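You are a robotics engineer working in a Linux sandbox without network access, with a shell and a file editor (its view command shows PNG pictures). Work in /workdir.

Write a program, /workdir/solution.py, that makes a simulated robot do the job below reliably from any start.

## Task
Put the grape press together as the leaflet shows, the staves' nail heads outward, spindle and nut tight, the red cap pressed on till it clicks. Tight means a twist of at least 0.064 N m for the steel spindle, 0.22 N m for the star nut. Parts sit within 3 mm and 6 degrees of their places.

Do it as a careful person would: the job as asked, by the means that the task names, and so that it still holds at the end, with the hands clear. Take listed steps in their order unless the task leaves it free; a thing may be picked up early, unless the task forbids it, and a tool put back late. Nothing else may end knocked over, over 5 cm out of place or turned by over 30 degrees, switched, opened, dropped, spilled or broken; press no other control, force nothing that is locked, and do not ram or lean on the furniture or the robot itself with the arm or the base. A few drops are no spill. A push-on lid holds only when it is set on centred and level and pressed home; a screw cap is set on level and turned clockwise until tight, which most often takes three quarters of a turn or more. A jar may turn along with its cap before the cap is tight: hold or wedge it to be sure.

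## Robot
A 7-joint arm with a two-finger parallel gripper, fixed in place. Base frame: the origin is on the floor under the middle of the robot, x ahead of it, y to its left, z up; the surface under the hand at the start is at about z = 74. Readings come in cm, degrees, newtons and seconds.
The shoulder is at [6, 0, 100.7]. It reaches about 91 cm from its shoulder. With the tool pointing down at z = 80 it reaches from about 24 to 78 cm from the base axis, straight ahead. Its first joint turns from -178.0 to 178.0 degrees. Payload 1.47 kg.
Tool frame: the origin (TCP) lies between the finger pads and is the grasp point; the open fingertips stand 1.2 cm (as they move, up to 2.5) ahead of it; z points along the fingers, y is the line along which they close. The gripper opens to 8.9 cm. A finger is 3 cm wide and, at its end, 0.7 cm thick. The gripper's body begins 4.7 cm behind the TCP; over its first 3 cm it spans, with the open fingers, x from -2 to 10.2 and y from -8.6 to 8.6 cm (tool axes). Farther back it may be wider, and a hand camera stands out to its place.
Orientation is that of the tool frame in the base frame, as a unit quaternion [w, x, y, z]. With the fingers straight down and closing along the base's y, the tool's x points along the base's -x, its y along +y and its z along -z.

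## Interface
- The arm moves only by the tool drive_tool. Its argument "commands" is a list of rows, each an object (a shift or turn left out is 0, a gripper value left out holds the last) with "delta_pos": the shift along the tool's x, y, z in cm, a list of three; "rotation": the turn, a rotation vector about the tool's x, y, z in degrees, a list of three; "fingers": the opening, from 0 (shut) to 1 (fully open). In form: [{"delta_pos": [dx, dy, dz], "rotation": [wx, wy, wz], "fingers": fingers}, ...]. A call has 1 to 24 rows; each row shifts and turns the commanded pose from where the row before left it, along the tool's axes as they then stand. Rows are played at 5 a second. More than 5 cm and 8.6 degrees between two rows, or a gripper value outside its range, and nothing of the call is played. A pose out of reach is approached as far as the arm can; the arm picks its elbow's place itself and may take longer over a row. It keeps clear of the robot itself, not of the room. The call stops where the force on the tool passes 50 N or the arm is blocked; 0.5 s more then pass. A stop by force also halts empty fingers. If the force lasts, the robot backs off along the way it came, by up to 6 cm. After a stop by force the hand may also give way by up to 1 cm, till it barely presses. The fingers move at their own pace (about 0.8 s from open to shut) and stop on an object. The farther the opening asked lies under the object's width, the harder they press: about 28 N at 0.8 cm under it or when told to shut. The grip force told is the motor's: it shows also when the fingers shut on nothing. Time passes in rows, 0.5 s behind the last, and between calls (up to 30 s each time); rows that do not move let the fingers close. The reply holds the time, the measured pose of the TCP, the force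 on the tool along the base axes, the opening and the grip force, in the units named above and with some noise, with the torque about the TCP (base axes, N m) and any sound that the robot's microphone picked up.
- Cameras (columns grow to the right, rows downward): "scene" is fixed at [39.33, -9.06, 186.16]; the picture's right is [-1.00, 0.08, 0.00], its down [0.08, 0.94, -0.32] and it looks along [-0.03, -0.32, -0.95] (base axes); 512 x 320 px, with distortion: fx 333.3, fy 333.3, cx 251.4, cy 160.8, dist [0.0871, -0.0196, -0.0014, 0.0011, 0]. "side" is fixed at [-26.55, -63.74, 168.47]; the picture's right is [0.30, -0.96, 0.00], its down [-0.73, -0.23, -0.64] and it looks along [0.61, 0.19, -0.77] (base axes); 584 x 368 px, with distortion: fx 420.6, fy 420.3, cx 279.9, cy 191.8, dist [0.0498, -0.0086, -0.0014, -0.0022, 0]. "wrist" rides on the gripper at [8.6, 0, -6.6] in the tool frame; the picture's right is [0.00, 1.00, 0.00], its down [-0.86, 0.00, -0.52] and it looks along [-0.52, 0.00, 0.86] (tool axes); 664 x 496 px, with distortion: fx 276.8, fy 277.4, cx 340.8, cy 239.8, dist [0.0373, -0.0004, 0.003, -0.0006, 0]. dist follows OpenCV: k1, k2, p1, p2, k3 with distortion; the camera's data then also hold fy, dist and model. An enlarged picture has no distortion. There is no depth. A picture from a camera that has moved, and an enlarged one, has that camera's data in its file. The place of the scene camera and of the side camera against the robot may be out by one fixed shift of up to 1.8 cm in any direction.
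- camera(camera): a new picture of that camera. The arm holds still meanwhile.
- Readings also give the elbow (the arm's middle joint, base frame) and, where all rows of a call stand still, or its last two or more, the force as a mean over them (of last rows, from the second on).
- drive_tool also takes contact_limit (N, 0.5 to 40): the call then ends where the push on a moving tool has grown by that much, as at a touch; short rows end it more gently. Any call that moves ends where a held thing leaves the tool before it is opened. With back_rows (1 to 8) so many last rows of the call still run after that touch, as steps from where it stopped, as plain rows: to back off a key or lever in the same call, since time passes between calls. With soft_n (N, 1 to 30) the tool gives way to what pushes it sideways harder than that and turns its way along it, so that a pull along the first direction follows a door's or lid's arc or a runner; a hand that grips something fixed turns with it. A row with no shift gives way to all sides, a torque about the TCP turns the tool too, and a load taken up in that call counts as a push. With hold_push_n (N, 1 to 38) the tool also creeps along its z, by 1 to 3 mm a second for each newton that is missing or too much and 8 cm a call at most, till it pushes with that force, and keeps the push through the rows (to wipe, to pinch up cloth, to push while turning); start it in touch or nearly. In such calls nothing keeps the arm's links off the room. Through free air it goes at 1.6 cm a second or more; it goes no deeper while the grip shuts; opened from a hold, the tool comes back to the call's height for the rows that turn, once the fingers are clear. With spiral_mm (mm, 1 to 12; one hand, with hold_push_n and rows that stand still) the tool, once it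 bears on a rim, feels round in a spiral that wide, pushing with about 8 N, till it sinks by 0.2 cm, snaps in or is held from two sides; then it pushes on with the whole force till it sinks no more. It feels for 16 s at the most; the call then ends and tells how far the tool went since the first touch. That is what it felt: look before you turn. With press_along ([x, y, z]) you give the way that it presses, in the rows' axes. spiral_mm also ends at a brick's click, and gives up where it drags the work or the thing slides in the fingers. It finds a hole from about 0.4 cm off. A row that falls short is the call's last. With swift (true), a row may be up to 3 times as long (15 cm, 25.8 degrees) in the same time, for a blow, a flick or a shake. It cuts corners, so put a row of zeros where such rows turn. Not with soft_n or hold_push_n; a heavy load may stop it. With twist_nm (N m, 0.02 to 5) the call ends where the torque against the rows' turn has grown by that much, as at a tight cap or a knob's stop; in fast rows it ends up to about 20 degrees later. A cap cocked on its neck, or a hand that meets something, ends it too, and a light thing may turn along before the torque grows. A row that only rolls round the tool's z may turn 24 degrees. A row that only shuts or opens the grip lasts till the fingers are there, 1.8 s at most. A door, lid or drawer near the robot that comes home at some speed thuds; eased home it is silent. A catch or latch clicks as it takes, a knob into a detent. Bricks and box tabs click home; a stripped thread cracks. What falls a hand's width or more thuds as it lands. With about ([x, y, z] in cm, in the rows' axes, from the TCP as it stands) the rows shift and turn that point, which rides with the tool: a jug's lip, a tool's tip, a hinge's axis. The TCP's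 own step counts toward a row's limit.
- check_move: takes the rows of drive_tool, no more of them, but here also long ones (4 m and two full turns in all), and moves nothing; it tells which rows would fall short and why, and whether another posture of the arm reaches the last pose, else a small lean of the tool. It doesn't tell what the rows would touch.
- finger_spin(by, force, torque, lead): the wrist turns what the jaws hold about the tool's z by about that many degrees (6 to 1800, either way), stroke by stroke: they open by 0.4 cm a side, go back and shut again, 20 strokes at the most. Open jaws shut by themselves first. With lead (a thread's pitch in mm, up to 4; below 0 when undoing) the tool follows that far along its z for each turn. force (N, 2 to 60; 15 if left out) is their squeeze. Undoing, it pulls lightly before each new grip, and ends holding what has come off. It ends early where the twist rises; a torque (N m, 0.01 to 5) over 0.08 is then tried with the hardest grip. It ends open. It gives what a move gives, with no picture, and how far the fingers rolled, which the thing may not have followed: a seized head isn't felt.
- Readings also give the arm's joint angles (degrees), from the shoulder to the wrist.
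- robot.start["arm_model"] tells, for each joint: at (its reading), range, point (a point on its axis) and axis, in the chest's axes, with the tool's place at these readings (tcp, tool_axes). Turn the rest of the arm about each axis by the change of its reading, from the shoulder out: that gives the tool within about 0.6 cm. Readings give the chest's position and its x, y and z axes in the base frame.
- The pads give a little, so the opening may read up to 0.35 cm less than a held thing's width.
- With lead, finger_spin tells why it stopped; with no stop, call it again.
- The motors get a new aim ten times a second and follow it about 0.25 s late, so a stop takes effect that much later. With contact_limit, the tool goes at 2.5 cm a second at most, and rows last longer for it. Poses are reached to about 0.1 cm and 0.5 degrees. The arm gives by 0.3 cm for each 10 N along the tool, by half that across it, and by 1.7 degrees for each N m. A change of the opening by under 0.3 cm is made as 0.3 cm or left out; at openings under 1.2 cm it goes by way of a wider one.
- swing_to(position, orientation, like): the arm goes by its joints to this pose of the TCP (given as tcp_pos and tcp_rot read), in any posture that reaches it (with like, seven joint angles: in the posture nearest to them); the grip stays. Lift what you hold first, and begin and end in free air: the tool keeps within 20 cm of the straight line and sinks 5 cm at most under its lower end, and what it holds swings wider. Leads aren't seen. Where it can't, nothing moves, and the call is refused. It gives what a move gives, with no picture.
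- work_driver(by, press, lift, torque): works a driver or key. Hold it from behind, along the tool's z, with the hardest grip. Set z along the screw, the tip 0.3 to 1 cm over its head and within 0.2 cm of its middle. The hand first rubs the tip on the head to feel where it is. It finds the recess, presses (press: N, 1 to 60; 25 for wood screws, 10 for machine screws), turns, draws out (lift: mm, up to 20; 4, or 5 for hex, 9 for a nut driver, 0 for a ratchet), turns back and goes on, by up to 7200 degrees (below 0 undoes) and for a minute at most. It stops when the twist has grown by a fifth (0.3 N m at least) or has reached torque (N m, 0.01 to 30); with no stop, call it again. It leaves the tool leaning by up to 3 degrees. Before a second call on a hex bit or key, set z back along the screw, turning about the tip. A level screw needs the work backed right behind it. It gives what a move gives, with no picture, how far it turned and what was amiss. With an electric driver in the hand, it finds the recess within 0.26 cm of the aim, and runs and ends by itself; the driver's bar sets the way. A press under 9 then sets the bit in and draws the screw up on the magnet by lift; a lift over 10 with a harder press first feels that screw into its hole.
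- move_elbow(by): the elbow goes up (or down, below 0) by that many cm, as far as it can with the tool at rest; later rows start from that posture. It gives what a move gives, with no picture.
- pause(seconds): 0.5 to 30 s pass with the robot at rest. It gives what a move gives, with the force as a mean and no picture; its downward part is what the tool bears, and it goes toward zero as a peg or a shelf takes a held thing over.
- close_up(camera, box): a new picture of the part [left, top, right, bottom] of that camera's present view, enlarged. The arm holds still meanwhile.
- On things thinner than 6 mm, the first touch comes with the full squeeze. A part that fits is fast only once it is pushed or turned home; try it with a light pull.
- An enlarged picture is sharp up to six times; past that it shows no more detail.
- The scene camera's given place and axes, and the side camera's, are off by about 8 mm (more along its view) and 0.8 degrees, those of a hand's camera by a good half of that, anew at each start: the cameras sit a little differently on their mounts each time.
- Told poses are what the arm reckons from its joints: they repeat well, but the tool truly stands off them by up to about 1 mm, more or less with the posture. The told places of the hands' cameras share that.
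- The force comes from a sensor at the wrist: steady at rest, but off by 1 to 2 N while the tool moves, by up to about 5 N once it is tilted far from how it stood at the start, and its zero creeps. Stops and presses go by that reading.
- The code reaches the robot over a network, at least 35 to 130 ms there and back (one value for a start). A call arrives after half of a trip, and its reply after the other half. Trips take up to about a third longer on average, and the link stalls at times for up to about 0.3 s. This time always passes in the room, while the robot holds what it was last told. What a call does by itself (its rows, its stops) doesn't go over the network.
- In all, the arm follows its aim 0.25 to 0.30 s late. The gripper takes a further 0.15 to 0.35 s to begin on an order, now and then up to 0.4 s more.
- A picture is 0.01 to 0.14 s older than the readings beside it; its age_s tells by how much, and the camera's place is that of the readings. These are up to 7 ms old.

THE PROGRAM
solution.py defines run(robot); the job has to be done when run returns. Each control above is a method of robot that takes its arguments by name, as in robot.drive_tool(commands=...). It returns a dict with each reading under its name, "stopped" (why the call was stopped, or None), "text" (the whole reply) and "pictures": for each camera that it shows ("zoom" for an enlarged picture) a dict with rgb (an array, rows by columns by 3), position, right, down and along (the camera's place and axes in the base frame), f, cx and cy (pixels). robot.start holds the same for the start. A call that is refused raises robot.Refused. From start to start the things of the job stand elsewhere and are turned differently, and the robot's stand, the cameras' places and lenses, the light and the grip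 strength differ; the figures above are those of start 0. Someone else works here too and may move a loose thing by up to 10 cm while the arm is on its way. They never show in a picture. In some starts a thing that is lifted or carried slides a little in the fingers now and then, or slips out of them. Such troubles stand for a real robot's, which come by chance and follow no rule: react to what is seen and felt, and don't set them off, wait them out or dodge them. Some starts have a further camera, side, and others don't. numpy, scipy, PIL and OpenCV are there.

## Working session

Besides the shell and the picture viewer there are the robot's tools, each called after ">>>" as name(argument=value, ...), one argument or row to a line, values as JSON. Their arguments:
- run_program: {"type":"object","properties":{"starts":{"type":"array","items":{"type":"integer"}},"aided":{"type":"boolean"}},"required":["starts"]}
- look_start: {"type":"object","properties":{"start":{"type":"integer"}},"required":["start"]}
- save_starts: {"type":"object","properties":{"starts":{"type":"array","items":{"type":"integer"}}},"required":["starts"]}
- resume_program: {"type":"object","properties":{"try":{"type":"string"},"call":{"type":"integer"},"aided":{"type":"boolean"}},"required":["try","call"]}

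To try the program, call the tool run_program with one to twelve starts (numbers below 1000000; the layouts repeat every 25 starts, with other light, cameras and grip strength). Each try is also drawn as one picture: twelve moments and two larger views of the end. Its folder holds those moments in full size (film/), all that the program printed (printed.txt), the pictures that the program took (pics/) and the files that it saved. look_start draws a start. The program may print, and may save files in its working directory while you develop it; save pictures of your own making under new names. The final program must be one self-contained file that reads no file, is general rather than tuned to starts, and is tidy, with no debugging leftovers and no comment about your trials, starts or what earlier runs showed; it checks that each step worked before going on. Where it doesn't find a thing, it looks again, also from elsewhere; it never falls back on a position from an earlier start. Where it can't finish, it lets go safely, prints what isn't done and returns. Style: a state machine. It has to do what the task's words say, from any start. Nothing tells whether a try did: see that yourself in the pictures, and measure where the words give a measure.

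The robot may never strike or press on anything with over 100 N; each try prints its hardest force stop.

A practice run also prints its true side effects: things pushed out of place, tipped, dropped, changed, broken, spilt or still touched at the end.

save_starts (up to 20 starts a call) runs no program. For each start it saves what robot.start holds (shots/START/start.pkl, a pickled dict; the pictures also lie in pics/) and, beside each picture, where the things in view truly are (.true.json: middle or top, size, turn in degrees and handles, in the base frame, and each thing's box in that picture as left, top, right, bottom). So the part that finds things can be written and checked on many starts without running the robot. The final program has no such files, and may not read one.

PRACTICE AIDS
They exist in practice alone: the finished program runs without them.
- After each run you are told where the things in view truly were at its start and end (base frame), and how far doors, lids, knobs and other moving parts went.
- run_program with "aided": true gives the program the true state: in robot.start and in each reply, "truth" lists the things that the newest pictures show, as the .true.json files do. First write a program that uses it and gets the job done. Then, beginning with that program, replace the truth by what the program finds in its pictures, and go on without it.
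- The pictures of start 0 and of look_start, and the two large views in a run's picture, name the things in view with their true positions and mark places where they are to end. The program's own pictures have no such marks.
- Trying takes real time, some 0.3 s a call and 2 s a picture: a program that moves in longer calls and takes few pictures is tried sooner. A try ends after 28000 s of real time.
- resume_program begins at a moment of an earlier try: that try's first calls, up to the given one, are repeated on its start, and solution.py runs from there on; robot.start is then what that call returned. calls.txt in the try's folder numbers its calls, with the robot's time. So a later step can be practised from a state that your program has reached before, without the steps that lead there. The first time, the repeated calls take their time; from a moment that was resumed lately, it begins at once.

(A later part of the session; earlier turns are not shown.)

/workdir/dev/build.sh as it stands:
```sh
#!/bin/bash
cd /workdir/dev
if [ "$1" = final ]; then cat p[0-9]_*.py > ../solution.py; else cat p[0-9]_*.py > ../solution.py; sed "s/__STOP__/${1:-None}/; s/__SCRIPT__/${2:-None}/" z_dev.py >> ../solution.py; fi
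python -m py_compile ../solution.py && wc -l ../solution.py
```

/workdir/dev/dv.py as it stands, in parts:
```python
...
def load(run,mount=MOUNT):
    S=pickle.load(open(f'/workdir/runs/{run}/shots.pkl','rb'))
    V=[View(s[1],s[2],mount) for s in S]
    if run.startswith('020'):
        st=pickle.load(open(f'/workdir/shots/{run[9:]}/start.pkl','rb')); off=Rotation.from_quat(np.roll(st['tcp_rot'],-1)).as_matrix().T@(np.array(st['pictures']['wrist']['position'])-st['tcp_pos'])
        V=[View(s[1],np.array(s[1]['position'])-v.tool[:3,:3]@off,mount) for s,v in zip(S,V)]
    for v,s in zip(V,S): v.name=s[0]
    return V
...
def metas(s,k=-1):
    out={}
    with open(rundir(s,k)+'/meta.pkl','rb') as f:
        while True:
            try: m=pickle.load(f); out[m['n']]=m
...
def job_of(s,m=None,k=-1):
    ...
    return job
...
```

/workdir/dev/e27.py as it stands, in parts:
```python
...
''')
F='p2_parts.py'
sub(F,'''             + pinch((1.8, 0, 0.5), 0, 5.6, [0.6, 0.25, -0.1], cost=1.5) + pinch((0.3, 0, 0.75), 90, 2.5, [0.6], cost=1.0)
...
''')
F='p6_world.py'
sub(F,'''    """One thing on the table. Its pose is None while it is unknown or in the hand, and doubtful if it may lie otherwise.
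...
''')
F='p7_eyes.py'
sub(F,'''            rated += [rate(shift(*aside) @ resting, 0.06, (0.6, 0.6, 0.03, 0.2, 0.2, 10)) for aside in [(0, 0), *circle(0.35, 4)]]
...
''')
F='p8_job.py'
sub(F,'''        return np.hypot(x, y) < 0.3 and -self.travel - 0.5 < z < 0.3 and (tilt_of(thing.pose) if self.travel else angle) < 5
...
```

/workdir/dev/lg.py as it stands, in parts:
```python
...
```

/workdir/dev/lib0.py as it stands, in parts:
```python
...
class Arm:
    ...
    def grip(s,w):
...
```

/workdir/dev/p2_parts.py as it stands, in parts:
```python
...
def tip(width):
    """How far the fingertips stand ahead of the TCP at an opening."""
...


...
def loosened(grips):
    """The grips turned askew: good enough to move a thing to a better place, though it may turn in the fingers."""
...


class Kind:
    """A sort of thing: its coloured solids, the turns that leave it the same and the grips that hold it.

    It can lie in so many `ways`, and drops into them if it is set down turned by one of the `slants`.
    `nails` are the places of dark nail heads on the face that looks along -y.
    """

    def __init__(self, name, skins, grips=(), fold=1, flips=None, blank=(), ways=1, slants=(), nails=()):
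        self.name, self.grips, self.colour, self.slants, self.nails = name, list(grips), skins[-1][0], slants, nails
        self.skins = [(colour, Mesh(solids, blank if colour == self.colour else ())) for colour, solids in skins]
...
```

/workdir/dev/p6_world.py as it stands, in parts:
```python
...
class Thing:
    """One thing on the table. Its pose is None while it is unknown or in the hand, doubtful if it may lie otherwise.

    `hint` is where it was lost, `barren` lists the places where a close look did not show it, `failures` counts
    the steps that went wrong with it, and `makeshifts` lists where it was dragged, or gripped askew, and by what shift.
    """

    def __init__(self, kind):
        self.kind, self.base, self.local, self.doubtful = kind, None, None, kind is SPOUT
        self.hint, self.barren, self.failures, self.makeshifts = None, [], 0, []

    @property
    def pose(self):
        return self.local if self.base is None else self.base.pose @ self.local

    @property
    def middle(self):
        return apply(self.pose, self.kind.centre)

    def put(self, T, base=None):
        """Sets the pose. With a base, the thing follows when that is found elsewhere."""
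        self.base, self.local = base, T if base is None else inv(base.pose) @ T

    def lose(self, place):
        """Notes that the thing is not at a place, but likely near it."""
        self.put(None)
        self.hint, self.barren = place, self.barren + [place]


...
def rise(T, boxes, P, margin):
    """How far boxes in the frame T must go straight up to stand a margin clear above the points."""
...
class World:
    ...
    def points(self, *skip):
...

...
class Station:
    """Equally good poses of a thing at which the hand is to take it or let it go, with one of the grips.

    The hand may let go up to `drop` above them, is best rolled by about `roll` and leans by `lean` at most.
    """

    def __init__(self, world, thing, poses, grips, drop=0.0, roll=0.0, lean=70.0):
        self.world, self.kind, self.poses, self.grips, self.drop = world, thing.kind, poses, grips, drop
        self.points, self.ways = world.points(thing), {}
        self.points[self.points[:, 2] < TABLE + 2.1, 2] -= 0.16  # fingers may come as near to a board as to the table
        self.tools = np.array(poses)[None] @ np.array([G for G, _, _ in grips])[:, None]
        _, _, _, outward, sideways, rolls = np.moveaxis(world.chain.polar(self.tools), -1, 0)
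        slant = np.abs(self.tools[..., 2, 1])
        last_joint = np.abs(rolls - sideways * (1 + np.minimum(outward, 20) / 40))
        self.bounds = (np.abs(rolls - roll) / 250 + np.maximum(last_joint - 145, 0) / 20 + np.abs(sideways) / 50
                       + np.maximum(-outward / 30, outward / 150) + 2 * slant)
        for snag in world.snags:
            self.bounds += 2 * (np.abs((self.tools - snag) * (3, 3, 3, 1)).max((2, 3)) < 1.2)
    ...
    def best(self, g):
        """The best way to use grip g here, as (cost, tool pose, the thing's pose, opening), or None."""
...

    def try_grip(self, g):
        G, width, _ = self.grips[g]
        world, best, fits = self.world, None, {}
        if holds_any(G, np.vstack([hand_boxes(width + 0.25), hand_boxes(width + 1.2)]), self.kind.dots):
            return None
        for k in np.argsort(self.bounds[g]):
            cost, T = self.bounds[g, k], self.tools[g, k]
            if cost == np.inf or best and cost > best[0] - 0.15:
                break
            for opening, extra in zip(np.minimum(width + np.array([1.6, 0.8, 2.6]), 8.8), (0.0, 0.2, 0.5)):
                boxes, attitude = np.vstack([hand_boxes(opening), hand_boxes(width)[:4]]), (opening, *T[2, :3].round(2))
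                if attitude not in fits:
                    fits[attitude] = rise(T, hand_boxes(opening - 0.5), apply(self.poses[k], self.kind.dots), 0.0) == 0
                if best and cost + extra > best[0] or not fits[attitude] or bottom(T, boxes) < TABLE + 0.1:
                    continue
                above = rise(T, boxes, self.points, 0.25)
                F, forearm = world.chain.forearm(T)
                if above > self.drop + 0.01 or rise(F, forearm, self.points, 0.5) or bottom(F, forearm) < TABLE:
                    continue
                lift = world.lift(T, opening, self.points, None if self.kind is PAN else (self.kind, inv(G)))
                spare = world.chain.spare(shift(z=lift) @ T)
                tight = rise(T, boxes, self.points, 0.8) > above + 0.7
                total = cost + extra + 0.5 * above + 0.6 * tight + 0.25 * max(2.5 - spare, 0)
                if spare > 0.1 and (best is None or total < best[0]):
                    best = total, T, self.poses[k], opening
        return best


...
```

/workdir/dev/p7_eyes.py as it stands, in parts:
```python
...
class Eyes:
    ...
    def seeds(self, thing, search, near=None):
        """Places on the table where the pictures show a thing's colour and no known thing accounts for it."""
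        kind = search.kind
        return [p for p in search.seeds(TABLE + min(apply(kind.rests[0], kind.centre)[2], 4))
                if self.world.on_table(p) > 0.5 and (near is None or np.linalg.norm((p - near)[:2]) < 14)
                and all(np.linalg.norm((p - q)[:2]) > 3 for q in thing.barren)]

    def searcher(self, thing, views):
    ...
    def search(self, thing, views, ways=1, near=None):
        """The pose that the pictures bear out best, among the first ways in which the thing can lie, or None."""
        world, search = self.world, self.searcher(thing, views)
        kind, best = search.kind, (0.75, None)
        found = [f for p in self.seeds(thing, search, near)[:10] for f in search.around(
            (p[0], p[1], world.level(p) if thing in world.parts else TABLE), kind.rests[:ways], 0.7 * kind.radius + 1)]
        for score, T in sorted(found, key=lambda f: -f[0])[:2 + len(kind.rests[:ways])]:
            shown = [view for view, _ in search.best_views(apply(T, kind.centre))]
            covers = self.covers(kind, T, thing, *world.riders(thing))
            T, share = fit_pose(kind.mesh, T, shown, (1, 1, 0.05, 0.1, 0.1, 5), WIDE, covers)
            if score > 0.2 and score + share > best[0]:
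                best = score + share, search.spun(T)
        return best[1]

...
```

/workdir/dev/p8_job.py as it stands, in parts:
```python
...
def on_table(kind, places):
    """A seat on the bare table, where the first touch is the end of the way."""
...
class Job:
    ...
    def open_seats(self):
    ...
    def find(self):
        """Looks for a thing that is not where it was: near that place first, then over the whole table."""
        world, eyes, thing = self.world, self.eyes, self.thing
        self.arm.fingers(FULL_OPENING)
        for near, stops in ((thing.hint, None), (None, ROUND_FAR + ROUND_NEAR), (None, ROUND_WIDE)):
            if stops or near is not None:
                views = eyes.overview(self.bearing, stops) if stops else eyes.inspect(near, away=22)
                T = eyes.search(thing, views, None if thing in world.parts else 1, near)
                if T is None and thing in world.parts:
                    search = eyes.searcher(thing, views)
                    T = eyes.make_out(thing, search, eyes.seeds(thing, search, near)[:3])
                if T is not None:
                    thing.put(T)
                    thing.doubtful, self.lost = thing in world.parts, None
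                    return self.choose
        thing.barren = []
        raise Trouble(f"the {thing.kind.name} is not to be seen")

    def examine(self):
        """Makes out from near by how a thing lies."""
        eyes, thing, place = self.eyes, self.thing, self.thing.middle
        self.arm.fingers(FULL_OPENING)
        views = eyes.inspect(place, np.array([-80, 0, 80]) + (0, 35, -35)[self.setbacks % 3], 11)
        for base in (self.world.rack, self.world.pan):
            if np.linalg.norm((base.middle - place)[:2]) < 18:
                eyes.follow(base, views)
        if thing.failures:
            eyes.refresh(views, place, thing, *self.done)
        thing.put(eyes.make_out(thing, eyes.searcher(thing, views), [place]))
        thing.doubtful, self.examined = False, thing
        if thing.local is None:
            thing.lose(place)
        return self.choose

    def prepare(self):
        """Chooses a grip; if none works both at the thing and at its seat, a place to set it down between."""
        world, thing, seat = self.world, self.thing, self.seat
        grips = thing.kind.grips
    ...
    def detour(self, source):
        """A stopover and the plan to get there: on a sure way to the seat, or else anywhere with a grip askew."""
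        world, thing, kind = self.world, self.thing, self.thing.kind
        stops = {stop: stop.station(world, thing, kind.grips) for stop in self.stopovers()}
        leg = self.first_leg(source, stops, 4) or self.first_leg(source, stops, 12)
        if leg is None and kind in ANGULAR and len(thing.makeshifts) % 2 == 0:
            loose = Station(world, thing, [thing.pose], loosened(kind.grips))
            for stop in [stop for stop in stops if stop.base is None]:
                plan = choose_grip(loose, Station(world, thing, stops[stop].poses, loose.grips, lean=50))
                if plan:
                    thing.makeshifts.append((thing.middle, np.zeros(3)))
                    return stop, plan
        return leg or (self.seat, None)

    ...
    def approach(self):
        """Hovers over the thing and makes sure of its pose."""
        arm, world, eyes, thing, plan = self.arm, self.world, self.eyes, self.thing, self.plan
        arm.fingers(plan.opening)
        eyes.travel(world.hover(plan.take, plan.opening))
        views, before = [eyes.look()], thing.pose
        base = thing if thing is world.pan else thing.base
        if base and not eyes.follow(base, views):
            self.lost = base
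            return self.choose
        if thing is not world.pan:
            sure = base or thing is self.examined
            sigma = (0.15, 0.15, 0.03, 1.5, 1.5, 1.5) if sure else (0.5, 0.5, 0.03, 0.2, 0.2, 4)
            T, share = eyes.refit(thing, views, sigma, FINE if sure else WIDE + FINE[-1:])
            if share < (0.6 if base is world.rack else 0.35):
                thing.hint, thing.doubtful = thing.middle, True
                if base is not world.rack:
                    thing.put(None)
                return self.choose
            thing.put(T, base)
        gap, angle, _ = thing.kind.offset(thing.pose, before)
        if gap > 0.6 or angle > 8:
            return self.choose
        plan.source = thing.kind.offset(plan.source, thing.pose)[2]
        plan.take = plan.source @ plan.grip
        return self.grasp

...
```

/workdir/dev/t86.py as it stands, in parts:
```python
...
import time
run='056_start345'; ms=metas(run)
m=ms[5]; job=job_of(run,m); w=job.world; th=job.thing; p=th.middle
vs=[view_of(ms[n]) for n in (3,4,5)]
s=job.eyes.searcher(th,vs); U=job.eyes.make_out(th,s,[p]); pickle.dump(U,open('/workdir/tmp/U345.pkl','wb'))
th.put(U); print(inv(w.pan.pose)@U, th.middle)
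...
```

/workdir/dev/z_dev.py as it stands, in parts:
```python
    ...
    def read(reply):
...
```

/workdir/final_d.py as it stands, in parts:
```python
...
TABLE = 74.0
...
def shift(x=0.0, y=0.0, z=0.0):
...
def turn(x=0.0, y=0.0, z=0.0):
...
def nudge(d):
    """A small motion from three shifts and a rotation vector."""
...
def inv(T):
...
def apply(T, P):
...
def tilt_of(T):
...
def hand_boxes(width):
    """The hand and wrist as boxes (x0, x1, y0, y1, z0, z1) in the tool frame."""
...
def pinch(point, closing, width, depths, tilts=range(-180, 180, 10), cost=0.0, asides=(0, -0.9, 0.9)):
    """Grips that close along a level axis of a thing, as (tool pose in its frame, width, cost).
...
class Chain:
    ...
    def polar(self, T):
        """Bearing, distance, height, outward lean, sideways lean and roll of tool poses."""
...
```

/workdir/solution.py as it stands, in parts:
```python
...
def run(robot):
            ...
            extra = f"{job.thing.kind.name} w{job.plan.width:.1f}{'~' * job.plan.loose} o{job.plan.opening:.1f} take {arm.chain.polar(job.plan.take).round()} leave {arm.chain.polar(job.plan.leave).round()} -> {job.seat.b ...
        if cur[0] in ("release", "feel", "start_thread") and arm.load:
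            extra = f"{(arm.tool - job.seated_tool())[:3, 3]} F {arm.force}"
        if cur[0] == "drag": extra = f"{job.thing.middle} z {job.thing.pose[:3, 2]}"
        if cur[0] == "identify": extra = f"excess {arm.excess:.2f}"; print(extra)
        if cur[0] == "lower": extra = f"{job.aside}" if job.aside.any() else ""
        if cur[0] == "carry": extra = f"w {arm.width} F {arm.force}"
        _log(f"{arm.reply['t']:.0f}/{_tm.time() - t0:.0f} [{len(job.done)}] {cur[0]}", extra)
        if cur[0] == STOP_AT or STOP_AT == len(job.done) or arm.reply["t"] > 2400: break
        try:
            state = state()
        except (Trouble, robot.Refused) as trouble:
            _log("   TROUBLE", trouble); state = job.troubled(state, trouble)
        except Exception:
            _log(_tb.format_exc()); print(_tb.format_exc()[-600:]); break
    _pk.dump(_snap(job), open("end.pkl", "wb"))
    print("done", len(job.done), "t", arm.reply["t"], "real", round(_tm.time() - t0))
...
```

View /workdir/tmp/m.png

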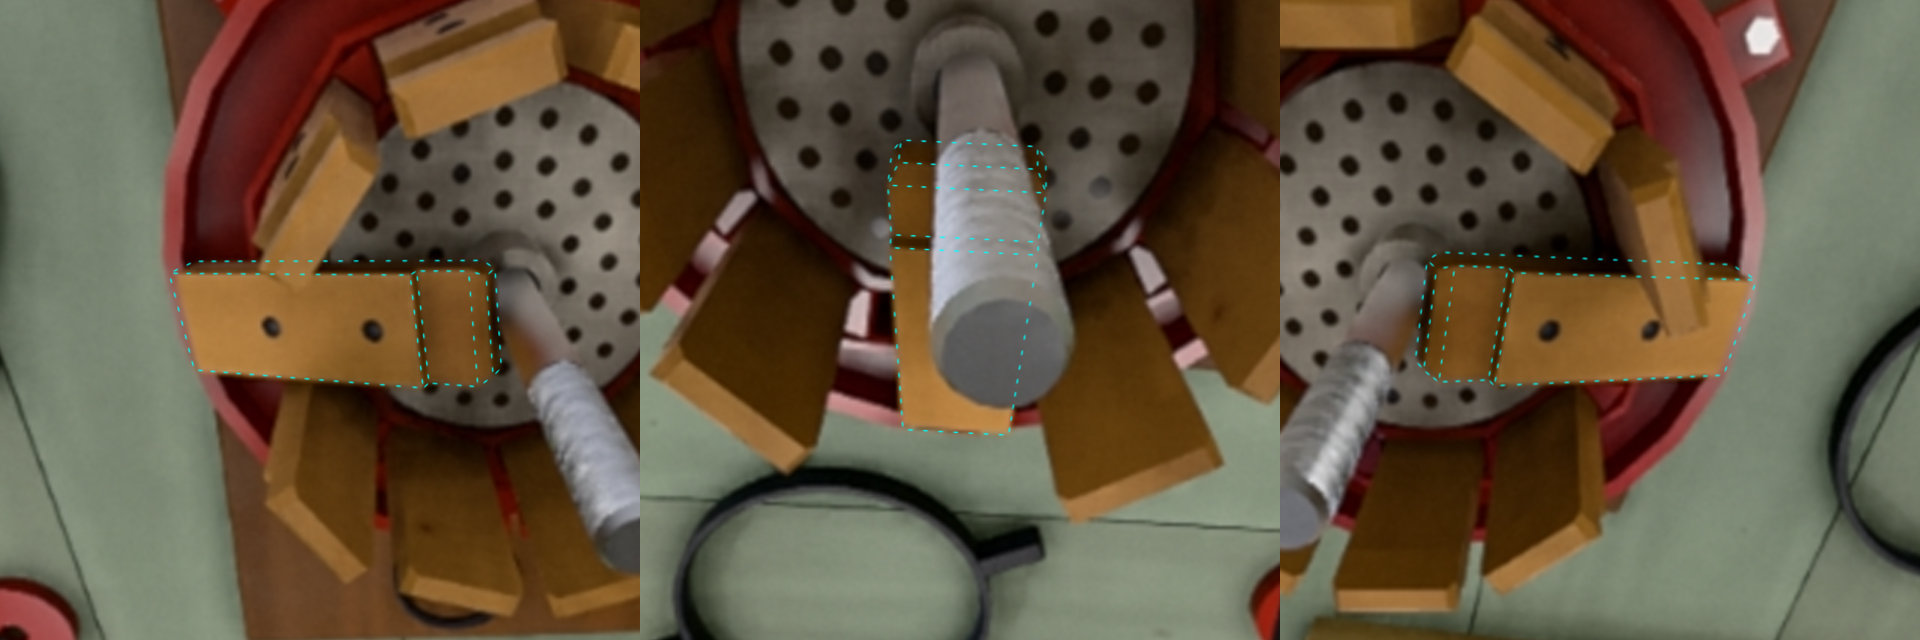

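```bash
cd /workdir/dev && cat > t87.py <<'E'
from dv import *
import time
run='056_start345'; ms=metas(run)
m=ms[5]; job=job_of(run,m); w=job.world; th=job.thing
U=pickle.load(open('/workdir/tmp/U345.pkl','rb')); th.put(U)
grips=[];par=[]
for z in (0.3,0.6,1.0,1.5,2.0,6.0,6.6,7.2,7.8,8.3):
  for y in (-0.3,0):
    for depth in (0.25,0.45):
      for aside in (0,-0.9,0.9,-1.22,1.22):
        for tilt in range(-180,180,10):
            for k,g in enumerate(pinch((0,y,z),0,2.78,[depth],(tilt,),0,(aside,))):
                grips.append(g); par.append((z,y,depth,aside,tilt,k))
t=time.time()
src=Station(w,th,[U],grips); print(len(grips),np.isfinite(src.bounds).any(1).sum())
for g,(G,wd,c) in enumerate(grips):
    b=src.best(g)
    if b: print(par[g],round(b[0],1),w.chain.polar(b[1]).round(),b[3])
print(time.time()-t)
# how near
out=[]
for g in np.nonzero(np.isfinite(src.bounds[:,0]))[0]:
    T=src.tools[g,0]; boxes=np.vstack([hand_boxes(3.58),hand_boxes(2.78)[:4]])
    out.append((rise(T,boxes,src.points,0.1),rise(T,boxes,src.points,0.25),par[g]))
for o in sorted(out)[:25]: print(o)
E
python t87.py
```

```text
14400 1548
26.419905185699463
(0.0, 0.5351331637491379, (8.3, -0.3, 0.25, 1.22, 90, 0))
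(0.0, 1.2595156502468186, (1.5, -0.3, 0.25, -1.22, 80, 0))
(0.014748963009969085, 0.17370876072808894, (1.0, -0.3, 0.25, -1.22, 80, 0))
(0.014748963009969085, 0.17370876072808894, (1.0, -0.3, 0.25, -0.9, 80, 0))
(0.08828917373384604, 0.2472487330333868, (0.6, -0.3, 0.25, -1.22, 80, 0))
(0.08828917373384604, 0.2472487330333868, (0.6, -0.3, 0.25, -0.9, 80, 0))
(0.12073682647064343, 4.286894145544274, (0.3, -0.3, 0.25, 0.9, 100, 0))
(0.13457408775056967, 1.4712656807643967, (1.5, -0.3, 0.45, -1.22, 80, 0))
(0.1434442125674642, 0.30240401028558406, (0.3, -0.3, 0.25, -1.22, 80, 0))
(0.1434442125674642, 0.30240401028558406, (0.3, -0.3, 0.25, -0.9, 80, 0))
(0.1434442125674642, 1.4801358055812912, (0.3, -0.3, 0.25, 0, 80, 0))
(0.2264992319461263, 0.38545902966424617, (1.0, -0.3, 0.45, -1.22, 80, 0))
(0.2264992319461263, 0.38545902966424617, (1.0, -0.3, 0.45, -0.9, 80, 0))
(0.2969726571208313, 0.46869496096148744, (0.3, -0.3, 0.25, -1.22, 90, 0))
(0.2969726571208313, 0.46869496096148744, (0.3, -0.3, 0.25, -0.9, 90, 0))
(0.2969726571208313, 0.46869496096148744, (0.3, -0.3, 0.25, 0, 90, 0))
(0.2969726571208313, 0.46869496096148744, (0.6, -0.3, 0.25, -1.22, 90, 0))
(0.2969726571208313, 0.46869496096148744, (0.6, -0.3, 0.25, -0.9, 90, 0))
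(0.2969726571208313, 0.46869496096148744, (0.6, -0.3, 0.25, 0, 90, 0))
(0.2969726571208313, 0.46869496096148744, (1.0, -0.3, 0.25, -1.22, 90, 0))
(0.2969726571208313, 0.46869496096148744, (1.0, -0.3, 0.25, -0.9, 90, 0))
(0.2969726571208313, 0.46869496096148744, (1.5, -0.3, 0.25, -1.22, 90, 0))
(0.2969726571208313, 0.46869496096148744, (1.5, -0.3, 0.25, -0.9, 90, 0))
(0.2969726571208313, 0.46869496096148744, (2.0, -0.3, 0.25, -1.22, 90, 0))
(0.2969726571208313, 4.788891827950623, (1.0, -0.3, 0.25, 0, 90, 0))
```

```bash
cd /workdir/dev && python - <<'E'
def sub(f,a,b):
    s=open(f).read(); assert s.count(a)==1,(f,a,s.count(a)); open(f,'w').write(s.replace(a,b))
# where a lost thing is looked for
sub('p6_world.py','''    `hint` is where it was lost, `barren` lists the places where a close look did not show it, `failures` counts
    the steps that went wrong with it, and `makeshifts` lists where it was dragged, or gripped askew, and by what shift.
''','''    `hint` is where it last was, `barren` lists the places where a close look did not show it, `failures` counts
    the steps that went wrong with it, and `makeshifts` lists where it was dragged, or gripped loosely, and by what shift.
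''')
sub('p6_world.py','''        """Notes that the thing is not at a place, but likely near it."""
        self.put(None)
        self.hint, self.barren = place, self.barren + [place]
''','''        """Notes that the thing is not at a place where it was taken to be."""
        self.put(None)
        self.hint, self.barren = place if self.hint is None else self.hint, self.barren + [place]

    def may_be_at(self, place):
        return all(np.linalg.norm((place - other)[:2]) > 3 for other in self.barren)
''')
sub('p7_eyes.py','''        return [p for p in search.seeds(TABLE + min(apply(kind.rests[0], kind.centre)[2], 4))
                if self.world.on_table(p) > 0.5 and (near is None or np.linalg.norm((p - near)[:2]) < 14)
                and all(np.linalg.norm((p - q)[:2]) > 3 for q in thing.barren)]
''','''        return [p for p in search.seeds(TABLE + min(apply(kind.rests[0], kind.centre)[2], 4)) if thing.may_be_at(p)
                and self.world.on_table(p) > 0.5 and (near is None or np.linalg.norm((p - near)[:2]) < 14)]
''')
sub('p7_eyes.py','''        for score, T in sorted(found, key=lambda f: -f[0])[:2 + len(kind.rests[:ways])]:
''','''        found = [(score, T) for score, T in found if thing.may_be_at(apply(T, kind.centre))]
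        for score, T in sorted(found, key=lambda f: -f[0])[:2 + len(kind.rests[:ways])]:
''')
sub('p8_job.py','''                if T is not None:
                    thing.put(T)
                    thing.doubtful, self.lost''','''                if T is not None and thing.may_be_at(apply(T, thing.kind.centre)):
                    thing.put(T)
                    thing.doubtful, self.lost''')
sub('p8_job.py','''            thing.lose(place)
        return self.choose

    def prepare''','''            thing.lose(place)
        else:
            thing.hint = thing.middle
        return self.choose

    def prepare''')
sub('p8_job.py','''        thing.put(None)
        self.examined = None
        if jammed''','''        thing.put(None)
        thing.hint = self.examined = None
        if jammed''')
# shallow grips at close quarters
sub('p2_parts.py','''class Kind:
    """A sort''','''def shallow(grips):
    """The grips with the very ends of the fingers, for a thing that lies at close quarters."""
    return [(G @ shift(z=-0.3), width, cost) for G, width, cost in grips]


class Kind:
    """A sort''')
sub('p6_world.py','''    The hand may let go up to `drop` above them, is best rolled by about `roll` and leans by `lean` at most.
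    """

    def __init__(self, world, thing, poses, grips, drop=0.0, roll=0.0, lean=70.0):
        self.world, self.kind, self.poses, self.grips, self.drop = world, thing.kind, poses, grips, drop
        self.points, self.ways = world.points(thing), {}
''','''    The hand may let go up to `drop` above them, is best rolled by about `roll`, leans by `lean` at most
    and keeps a `margin` from other things.
    """

    def __init__(self, world, thing, poses, grips, drop=0.0, roll=0.0, lean=70.0, margin=0.25):
        self.world, self.kind, self.poses, self.grips, self.drop = world, thing.kind, poses, grips, drop
        self.points, self.margin, self.ways = world.points(thing), margin, {}
''')
sub('p6_world.py',"above = rise(T, boxes, self.points, 0.25)","above = rise(T, boxes, self.points, self.margin)")
sub('p8_job.py','''        """A stopover and the plan to get there: on a sure way to the seat, or else anywhere with a grip askew."""''',
'''        """A stopover and the plan to get there: on a sure way to the seat, or else anywhere with a loose grip."""''')
sub('p8_job.py','''            loose = Station(world, thing, [thing.pose], loosened(kind.grips))
            for stop in [stop for stop in stops if stop.base is None]:
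''','''            sources = [Station(world, thing, [thing.pose], loosened(kind.grips)),
                       Station(world, thing, [thing.pose], shallow(kind.grips), margin=0.05)]
            for loose, stop in product(sources, [stop for stop in stops if stop.base is None]):
''')
E
grep -n "hint" p*.py | cut -c1-170
cat > t88.py <<'E'
from dv import *
import time
run='056_start345'; ms=metas(run)
m=ms[5]
U0=pickle.load(open('/workdir/tmp/U345.pkl','rb'))
rng=np.random.default_rng(0)
for a in (0,0,0,36,-36,72,-72,108,-108,180):
    job=job_of(run,m); w=job.world; th=job.thing
    R=w.pan.pose@turn(z=a)@inv(w.pan.pose)
    for s in w.staves:
        if s is not th: s.put(R@s.pose,w.pan)
    U=R@U0@nudge(rng.normal(0,(.03,.03,.03,.5,.5,.5))); th.put(U); th.doubtful=False; job.examined=th
    job.seat=job.open_seats()[0]; job.seat.places=[turn(z=a)@job.seat.places[0]]
    t=time.time(); st=job.prepare().__name__
    print(a,st,round(time.time()-t),job.plan and (job.plan.loose,round(job.plan.width,2),w.chain.polar(job.plan.take).round(),w.chain.polar(job.plan.leave).round(),tilt_of(job.plan.target).round(),apply(job.plan.grip,(0,0,tip(job.plan.width))).round(2)),flush=True)
E
python t88.py
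```

```text
p6_world.py:6:    `hint` is where it last was, `barren` lists the places where a close look did not show it, `failures` counts
p6_world.py:12:        self.hint, self.barren, self.failures, self.makeshifts = None, [], 0, []
p6_world.py:29:        self.hint, self.barren = place if self.hint is None else self.hint, self.barren + [place]
p8_job.py:198:            self.thing, self.lost.hint = self.lost, self.lost.middle
p8_job.py:304:        for near, stops in ((thing.hint, None), (None, ROUND_FAR + ROUND_NEAR), (None, ROUND_WIDE)):
p8_job.py:333:            thing.hint = thing.middle
p8_job.py:449:                thing.hint, thing.doubtful = thing.middle, True
p8_job.py:480:        thing.hint = self.examined = None
p8_job.py:778:        thing.hint, thing.barren = arm.tool[:3, 3] * (1, 1, 0) + (0, 0, TABLE), []
p8_job.py:783:            below = np.linalg.norm((thing.middle - thing.hint)[:2]) < 9
0 approach 13 (True, 2.78, array([49., 52., 85., 19., -3.,  1.]), array([ 19.,  63.,  77.,  -3.,  -9., -71.]), np.float64(90.0), array([ 0.  , -0.26,  0.31]))
0 approach 12 (True, 2.78, array([49., 52., 85., 18., -3.,  1.]), array([ 19.,  63.,  77.,  -3.,  -9., -71.]), np.float64(90.0), array([ 0.  , -0.26,  0.31]))
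0 approach 13 (True, 2.78, array([49., 52., 85., 19., -3.,  2.]), array([ 19.,  63.,  77.,  -3.,  -9., -71.]), np.float64(90.0), array([ 0.  , -0.26,  0.31]))
36 approach 17 (True, 2.78, array([ 43.,  54.,  86.,   1.,  -2., 140.]), array([ 20.,  66.,  77.,  19., -23.,  50.]), np.float64(90.0), array([-0.  , -0.65,  0.47]))
-36 approach 18 (True, 2.78, array([  54.,   55.,   86.,   -3.,   -1., -137.]), array([ 20.,  66.,  77.,  19., -23.,  50.]), np.float64(90.0), array([-0.  , -0.65,  0.47]))
72 approach 25 (True, 2.78, array([ 41.,  59.,  86.,   2.,  -1., 102.]), array([ 20.,  66.,  77.,  19., -23.,  50.]), np.float64(90.0), array([-0.  , -0.65,  0.47]))
-72 approach 26 (True, 2.78, array([ 56.,  59.,  86.,  -2.,  -0., -99.]), array([ 20.,  66.,  77.,  19., -23.,  50.]), np.float64(90.0), array([-0.  , -0.65,  0.47]))
108 approach 27 (True, 2.78, array([41., 64., 86.,  1., -1., 67.]), array([ 20.,  66.,  77.,  19., -23.,  50.]), np.float64(90.0), array([-0.  , -0.65,  0.47]))
-108 approach 27 (True, 2.78, array([ 55.,  64.,  86.,  -1.,   2., -63.]), array([ 20.,  66.,  77.,  19., -23.,  50.]), np.float64(90.0), array([-0.  , -0.65,  0.47]))
180 drag 18 None
```

```bash
cd /workdir/dev && awk 'length>120{print FILENAME": "FNR}' p[0-9]_*.py; python res.py 051_start345 check 11 13 "t=ths[snap['thing']]; t.hint=t.middle; t.put(None)"; sed -i 's/arm.reply\["t"\] > 2400/arm.reply["t"] > 1200/' ../solution.py
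```

```text
p6_world.py: 7
2612 ../solution.py
```

>>> resume_program(
  try="050_start345",
  call=319,
)

```text
start 345: the program ran to its end; ended at 852 s after 137 calls; force stops 0; side effects: none; picture: runs/057_start345/film.png
truly, at the start (base frame, cm): press pan middle [49.8, 42.0, 78.3], turned -50.0 degrees; oak stave middle [14.4, 50.6, 79.2], turned -41.0 degrees; oak stave middle [17.7, 54.4, 79.2], turned -41.0 degrees; oak stave middle [21.0, 58.2, 79.2], turned -41.0 degrees; oak stave middle [24.2, 61.9, 79.2], turned -41.0 degrees; oak stave middle [27.5, 65.7, 79.2], turned -41.0 degrees; oak stave middle [18.2, 47.3, 79.2], turned -41.0 degrees; oak stave middle [21.5, 51.1, 79.2], turned -41.0 degrees; oak stave middle [24.7, 54.9, 79.2], turned -41.0 degrees; oak stave middle [28.0, 58.7, 79.2], turned -41.0 degrees; oak stave middle [31.3, 62.5, 79.2], turned -41.0 degrees; drain grid middle [71.0, 27.5, 75.7], turned -58.0 degrees; iron hoop middle [27.6, 32.1, 74.7], turned 160.0 degrees; pressing board middle [56.6, 16.7, 78.0], turned -56.0 degrees; pressing board middle [82.1, 17.5, 78.0], turned -22.0 degrees; thrust plate middle [43.2, 18.0, 74.5], turned 155.0 degrees
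truly, at the end (base frame, cm): press pan middle [49.8, 42.0, 78.3], turned -50.0 degrees; oak stave middle [48.0, 51.4, 85.4], turned 166.0 degrees; oak stave middle [44.5, 51.1, 85.4], turned -158.0 degrees; oak stave middle [41.7, 48.8, 85.4], turned -122.0 degrees; oak stave middle [40.9, 45.3, 85.4], turned -86.0 degrees; oak stave middle [42.2, 42.0, 85.4], turned -50.0 degrees; oak stave middle [51.1, 49.5, 85.4], turned 130.0 degrees; oak stave middle [52.4, 46.2, 85.4], turned 94.0 degrees; oak stave middle [51.6, 42.7, 85.4], turned 58.0 degrees; oak stave middle [48.9, 40.4, 85.4], turned 23.0 degrees; oak stave middle [45.3, 40.1, 85.4], turned -14.0 degrees; drain grid middle [46.6, 45.8, 82.7], turned -47.0 degrees; iron hoop middle [46.7, 45.7, 88.9], turned -49.0 degrees; pressing board middle [56.6, 16.7, 78.0], turned -56.0 degrees; pressing board middle [82.1, 17.5, 78.0], turned -22.0 degrees; thrust plate middle [43.2, 18.0, 74.5], turned 155.0 degrees
done 13 t 852.3 real 315
```

```bash
cd /workdir/dev && python lg.py 057_start345 0-2200 | cut -c1-460 | head -44
```

```text
 | NEXT_STEP
570[11] FIND; #1; #2; stave r.70 s.51 [-.14 .1 0] [0 0 -2.3]; stave r.70 s.42 [-.15 -.06 0] [0 0 -3.5]; stave r.70 s.40 [-.09 0 0] [0 0 -3.4]; stave r.70 s.47 [-.24 .09 0] [0 0 -.6]; stave r.70 s.45 [-.14 .04 0] [0 0 -.9]; stave r.70 s.33 [-.05 .19 0] [0 0 -1.4]; stave r.70 s.54 [.29 .11 0] [0 0 -3.8] | NEXT_STEP
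579[11] EXAMINE; #3; #4; #5; pan+ r.25 s.71 [-.01 -.01 -.01] [0 0 0]; out stave 1.37 [43.3 42.1 84.3] [-.05 .88 -.48] 1.16 [43.4 42.3 84.3] [.02 -.89 -.47] | NEXT_STEP
591[11] APPROACH stave w2.8~ o4.4 take [49 52 85 18 -4 2.] leave [19 63 77 -3 -9 -71.] -> table89; #6; stave r.25 s.96 [-.03 -.05 0] [-.3 .4 -.1] | GRASP
634[11] CARRY w 2.81 F [.7 -.3 .3]; #7 | LOWER; stop TOUCH [65.99 2.58 77.36] F [1.1 .8 1.3] M [-.1 .15 -.02] w 2.81 | RELEASE [-.02 .05 .09] F [1.1 .8 1.3]
645[11] CHECK | NEXT_STEP
646[11] EXAMINE; #8; #9; #10; out stave 1.42 [66 24.1 74.5] [0 1 0] 1.28 [66 24.2 74.6] [0 -1 0] | NEXT_STEP
658[11] APPROACH stave w2.8 o4.4 take [22 65 77 0 0 -68.] leave [38 46 77 0 0 98.] -> table89; #11; stave r.25 s.89 [.03 .01 0] [.2 0 0]; colour .60 | GRASP
696[11] CARRY w 2.81 F [.6 .3 .5]; #12; stave r.25 s.81 [.03 .02 .08] [-.1 1.3 .1] | LOWER; stop TOUCH [42.14 27.88 76.83] F [.4 .3 1.2] M [-.1 .09 -.01] w 2.81 | RELEASE [0 .07 .06] F [.4 .3 1.2]
708[11] CHECK | NEXT_STEP
709[11] EXAMINE; #13; #14; #15; pan+ r.25 s.55 [-.03 -.07 0] [0 0 .1]; pan+ r.70 s.55 [-.03 -.07 0] [0 0 .1]; out stave 1.35 [42 28.1 74.5] [0 1 0] 1.23 [42 28.1 74.6] [0 -1 0] | NEXT_STEP
720[11] APPROACH stave w2.8 o4.4 take [34 45 77 3 50 -86.] leave [25 63 82 4 -40 -95.] -> table0; #16; stave r.25 s.84 [.01 .01 0] [-.1 0 0] | GRASP
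751[11] CARRY w 2.81 F [.4 0 .7]; #17; stave r.25 s.94 [-.07 -.02 .11] [.4 -1.4 -.3] | LOWER; stop TOUCH [62.76 26.13 81.6] F [.8 .9 1.4] M [-.08 .14 -.08] w 2.81 | RELEASE [0 -.02 -.04] F [.8 .9 1.4]
760[11] CHECK | NEXT_STEP
762[11] EXAMINE; #18; #19; #20; out stave 1.24 [63.9 24.2 78.2] [0 0 -1.] 1.02 [63.9 24.1 78.2] [0 -.09 -1.] | NEXT_STEP
773[11] APPROACH stave w.8 o2.4 take [23 63 84 0 0 -7.] leave [49 56 91 0 0 -81.] -> pan; #21; stave r.25 s.93 [-.01 0 0] [-.1 .1 .3]; colour .39 | GRASP
797[11] CARRY w .79 F [.9 .8 .4]; #22; stave r.25 s.86 [-.01 .04 0] [-.4 -.1 .1]; pan+ r.25 s.74 [.07 .08 0] [0 0 -.1] | LOWER | RELEASE [0 -.06 .88] F [.7 .6 .8]
812[11] CHECK; #23; pan+ r.25 s.74 [0 .02 0] [0 0 0]; stave r.50 s.88 [-.02 .01 .02] [-.2 -.2 -.3]; colour .50 | REVIEW; #24; #25; #26; pan+ r.25 s.75 [-.03 0 0] [0 0 .1]; stave r.50 s.75 [-.02 0 .11] [0 -.1 -.1]; colour .60; colour .55; pan+ r.25 s.76 [0 0 0] [0 0 0]; stave r.50 s.88 [-.02 .02 .07] [0 -.2 -.1]; pan+ r.25 s.75 [0 0 0] [0 0 0]; stave r.50 s.77 [0 .01 .1] [-.2 0 -.2]; colour .53; pan+ r.25 s.75 [0 0 0] [0 0 0]; stave r.50 s.75 [-.03 .04 .08]
824[12] APPROACH hoop w1.0 o2.6 take [45 42 77 0 0 65.] leave [56 63 91 0 0 -74.] -> pan; #27; hoop r.70 s.86 [-.04 -.05 0] [0 0 .1] | GRASP
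836[12] CARRY w 1.0 F [.5 .4 -1.3]; #28; hoop r.25 s.85 [-.05 .03 .12] [0 .6 -.2]; pan+ r.25 s.70 [-.01 .01 0] [0 0 .1] | LOWER; stop TOUCH [41.14 52.12 91.01] F [.9 .4 .3] M [-.1 .16 .01] w 1.0 | RELEASE [-.06 -.02 -.01] F [.9 .4 .3]
850[12] CHECK; #29; pan+ r.25 s.69 [.02 0 0] [0 0 0]; hoop r.50 s.89 [-.02 -.02 -.04] [.1 -.2 .1]
```

```bash
cd /workdir/dev && python - <<'E'
def sub(f,a,b):
    s=open(f).read(); assert s.count(a)==1,(f,a,s.count(a)); open(f,'w').write(s.replace(a,b))
sub('p6_world.py',"lists where it was dragged, or gripped loosely, and by what shift.","lists where it was dragged, and how far, or gripped loosely.")
E
./build.sh final && awk 'length>120{print FNR}' ../solution.py; python -m pyflakes ../solution.py 2>/dev/null | head; grep -n "print(\|open(\|pickle\|truth" ../solution.py; cp p[0-9]_*.py z_dev.py ../dev_bak14/; cp ../solution.py ../final_e.py; sed -n 1,12p p6_world.py; sed -n 1,30p p0_head.py
```

```text
2487 ../solution.py
2403:        print(f"Trouble in '{state.__name__}': {trouble}")
2483:        print("Not done: " + ", ".join(missing) if missing else "The press is put together.")
# ---------------------------------------------------------------- what stands where, and room to move

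class Thing:
    """One thing on the table. Its pose is None while it is unknown or in the hand, doubtful if it may lie otherwise.

    `hint` is where it last was, `barren` lists the places where a close look did not show it, `failures` counts
    the steps that went wrong with it, and `makeshifts` lists where it was dragged, and how far, or gripped loosely.
    """

    def __init__(self, kind):
        self.kind, self.base, self.local, self.doubtful = kind, None, None, kind is SPOUT
        self.hint, self.barren, self.failures, self.makeshifts = None, [], 0, []
"""Assembles the grape press, step by step as its leaflet shows.

Lengths are in cm, angles in degrees, poses are 4x4 matrices in the base frame.
"""
from itertools import islice, product, takewhile

import cv2
import numpy as np
from scipy import ndimage
from scipy.optimize import least_squares
from scipy.spatial import ConvexHull, KDTree
from scipy.spatial.transform import Rotation

TABLE = 74.0


# ---------------------------------------------------------------- poses

def pose(p=(0, 0, 0), R=np.eye(3)):
    T = np.eye(4)
    T[:3, :3], T[:3, 3] = R, p
    return T


def shift(x=0.0, y=0.0, z=0.0):
    return pose((x, y, z))


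def turn(x=0.0, y=0.0, z=0.0):
    return pose(R=Rotation.from_rotvec([x, y, z], degrees=True).as_matrix())
```

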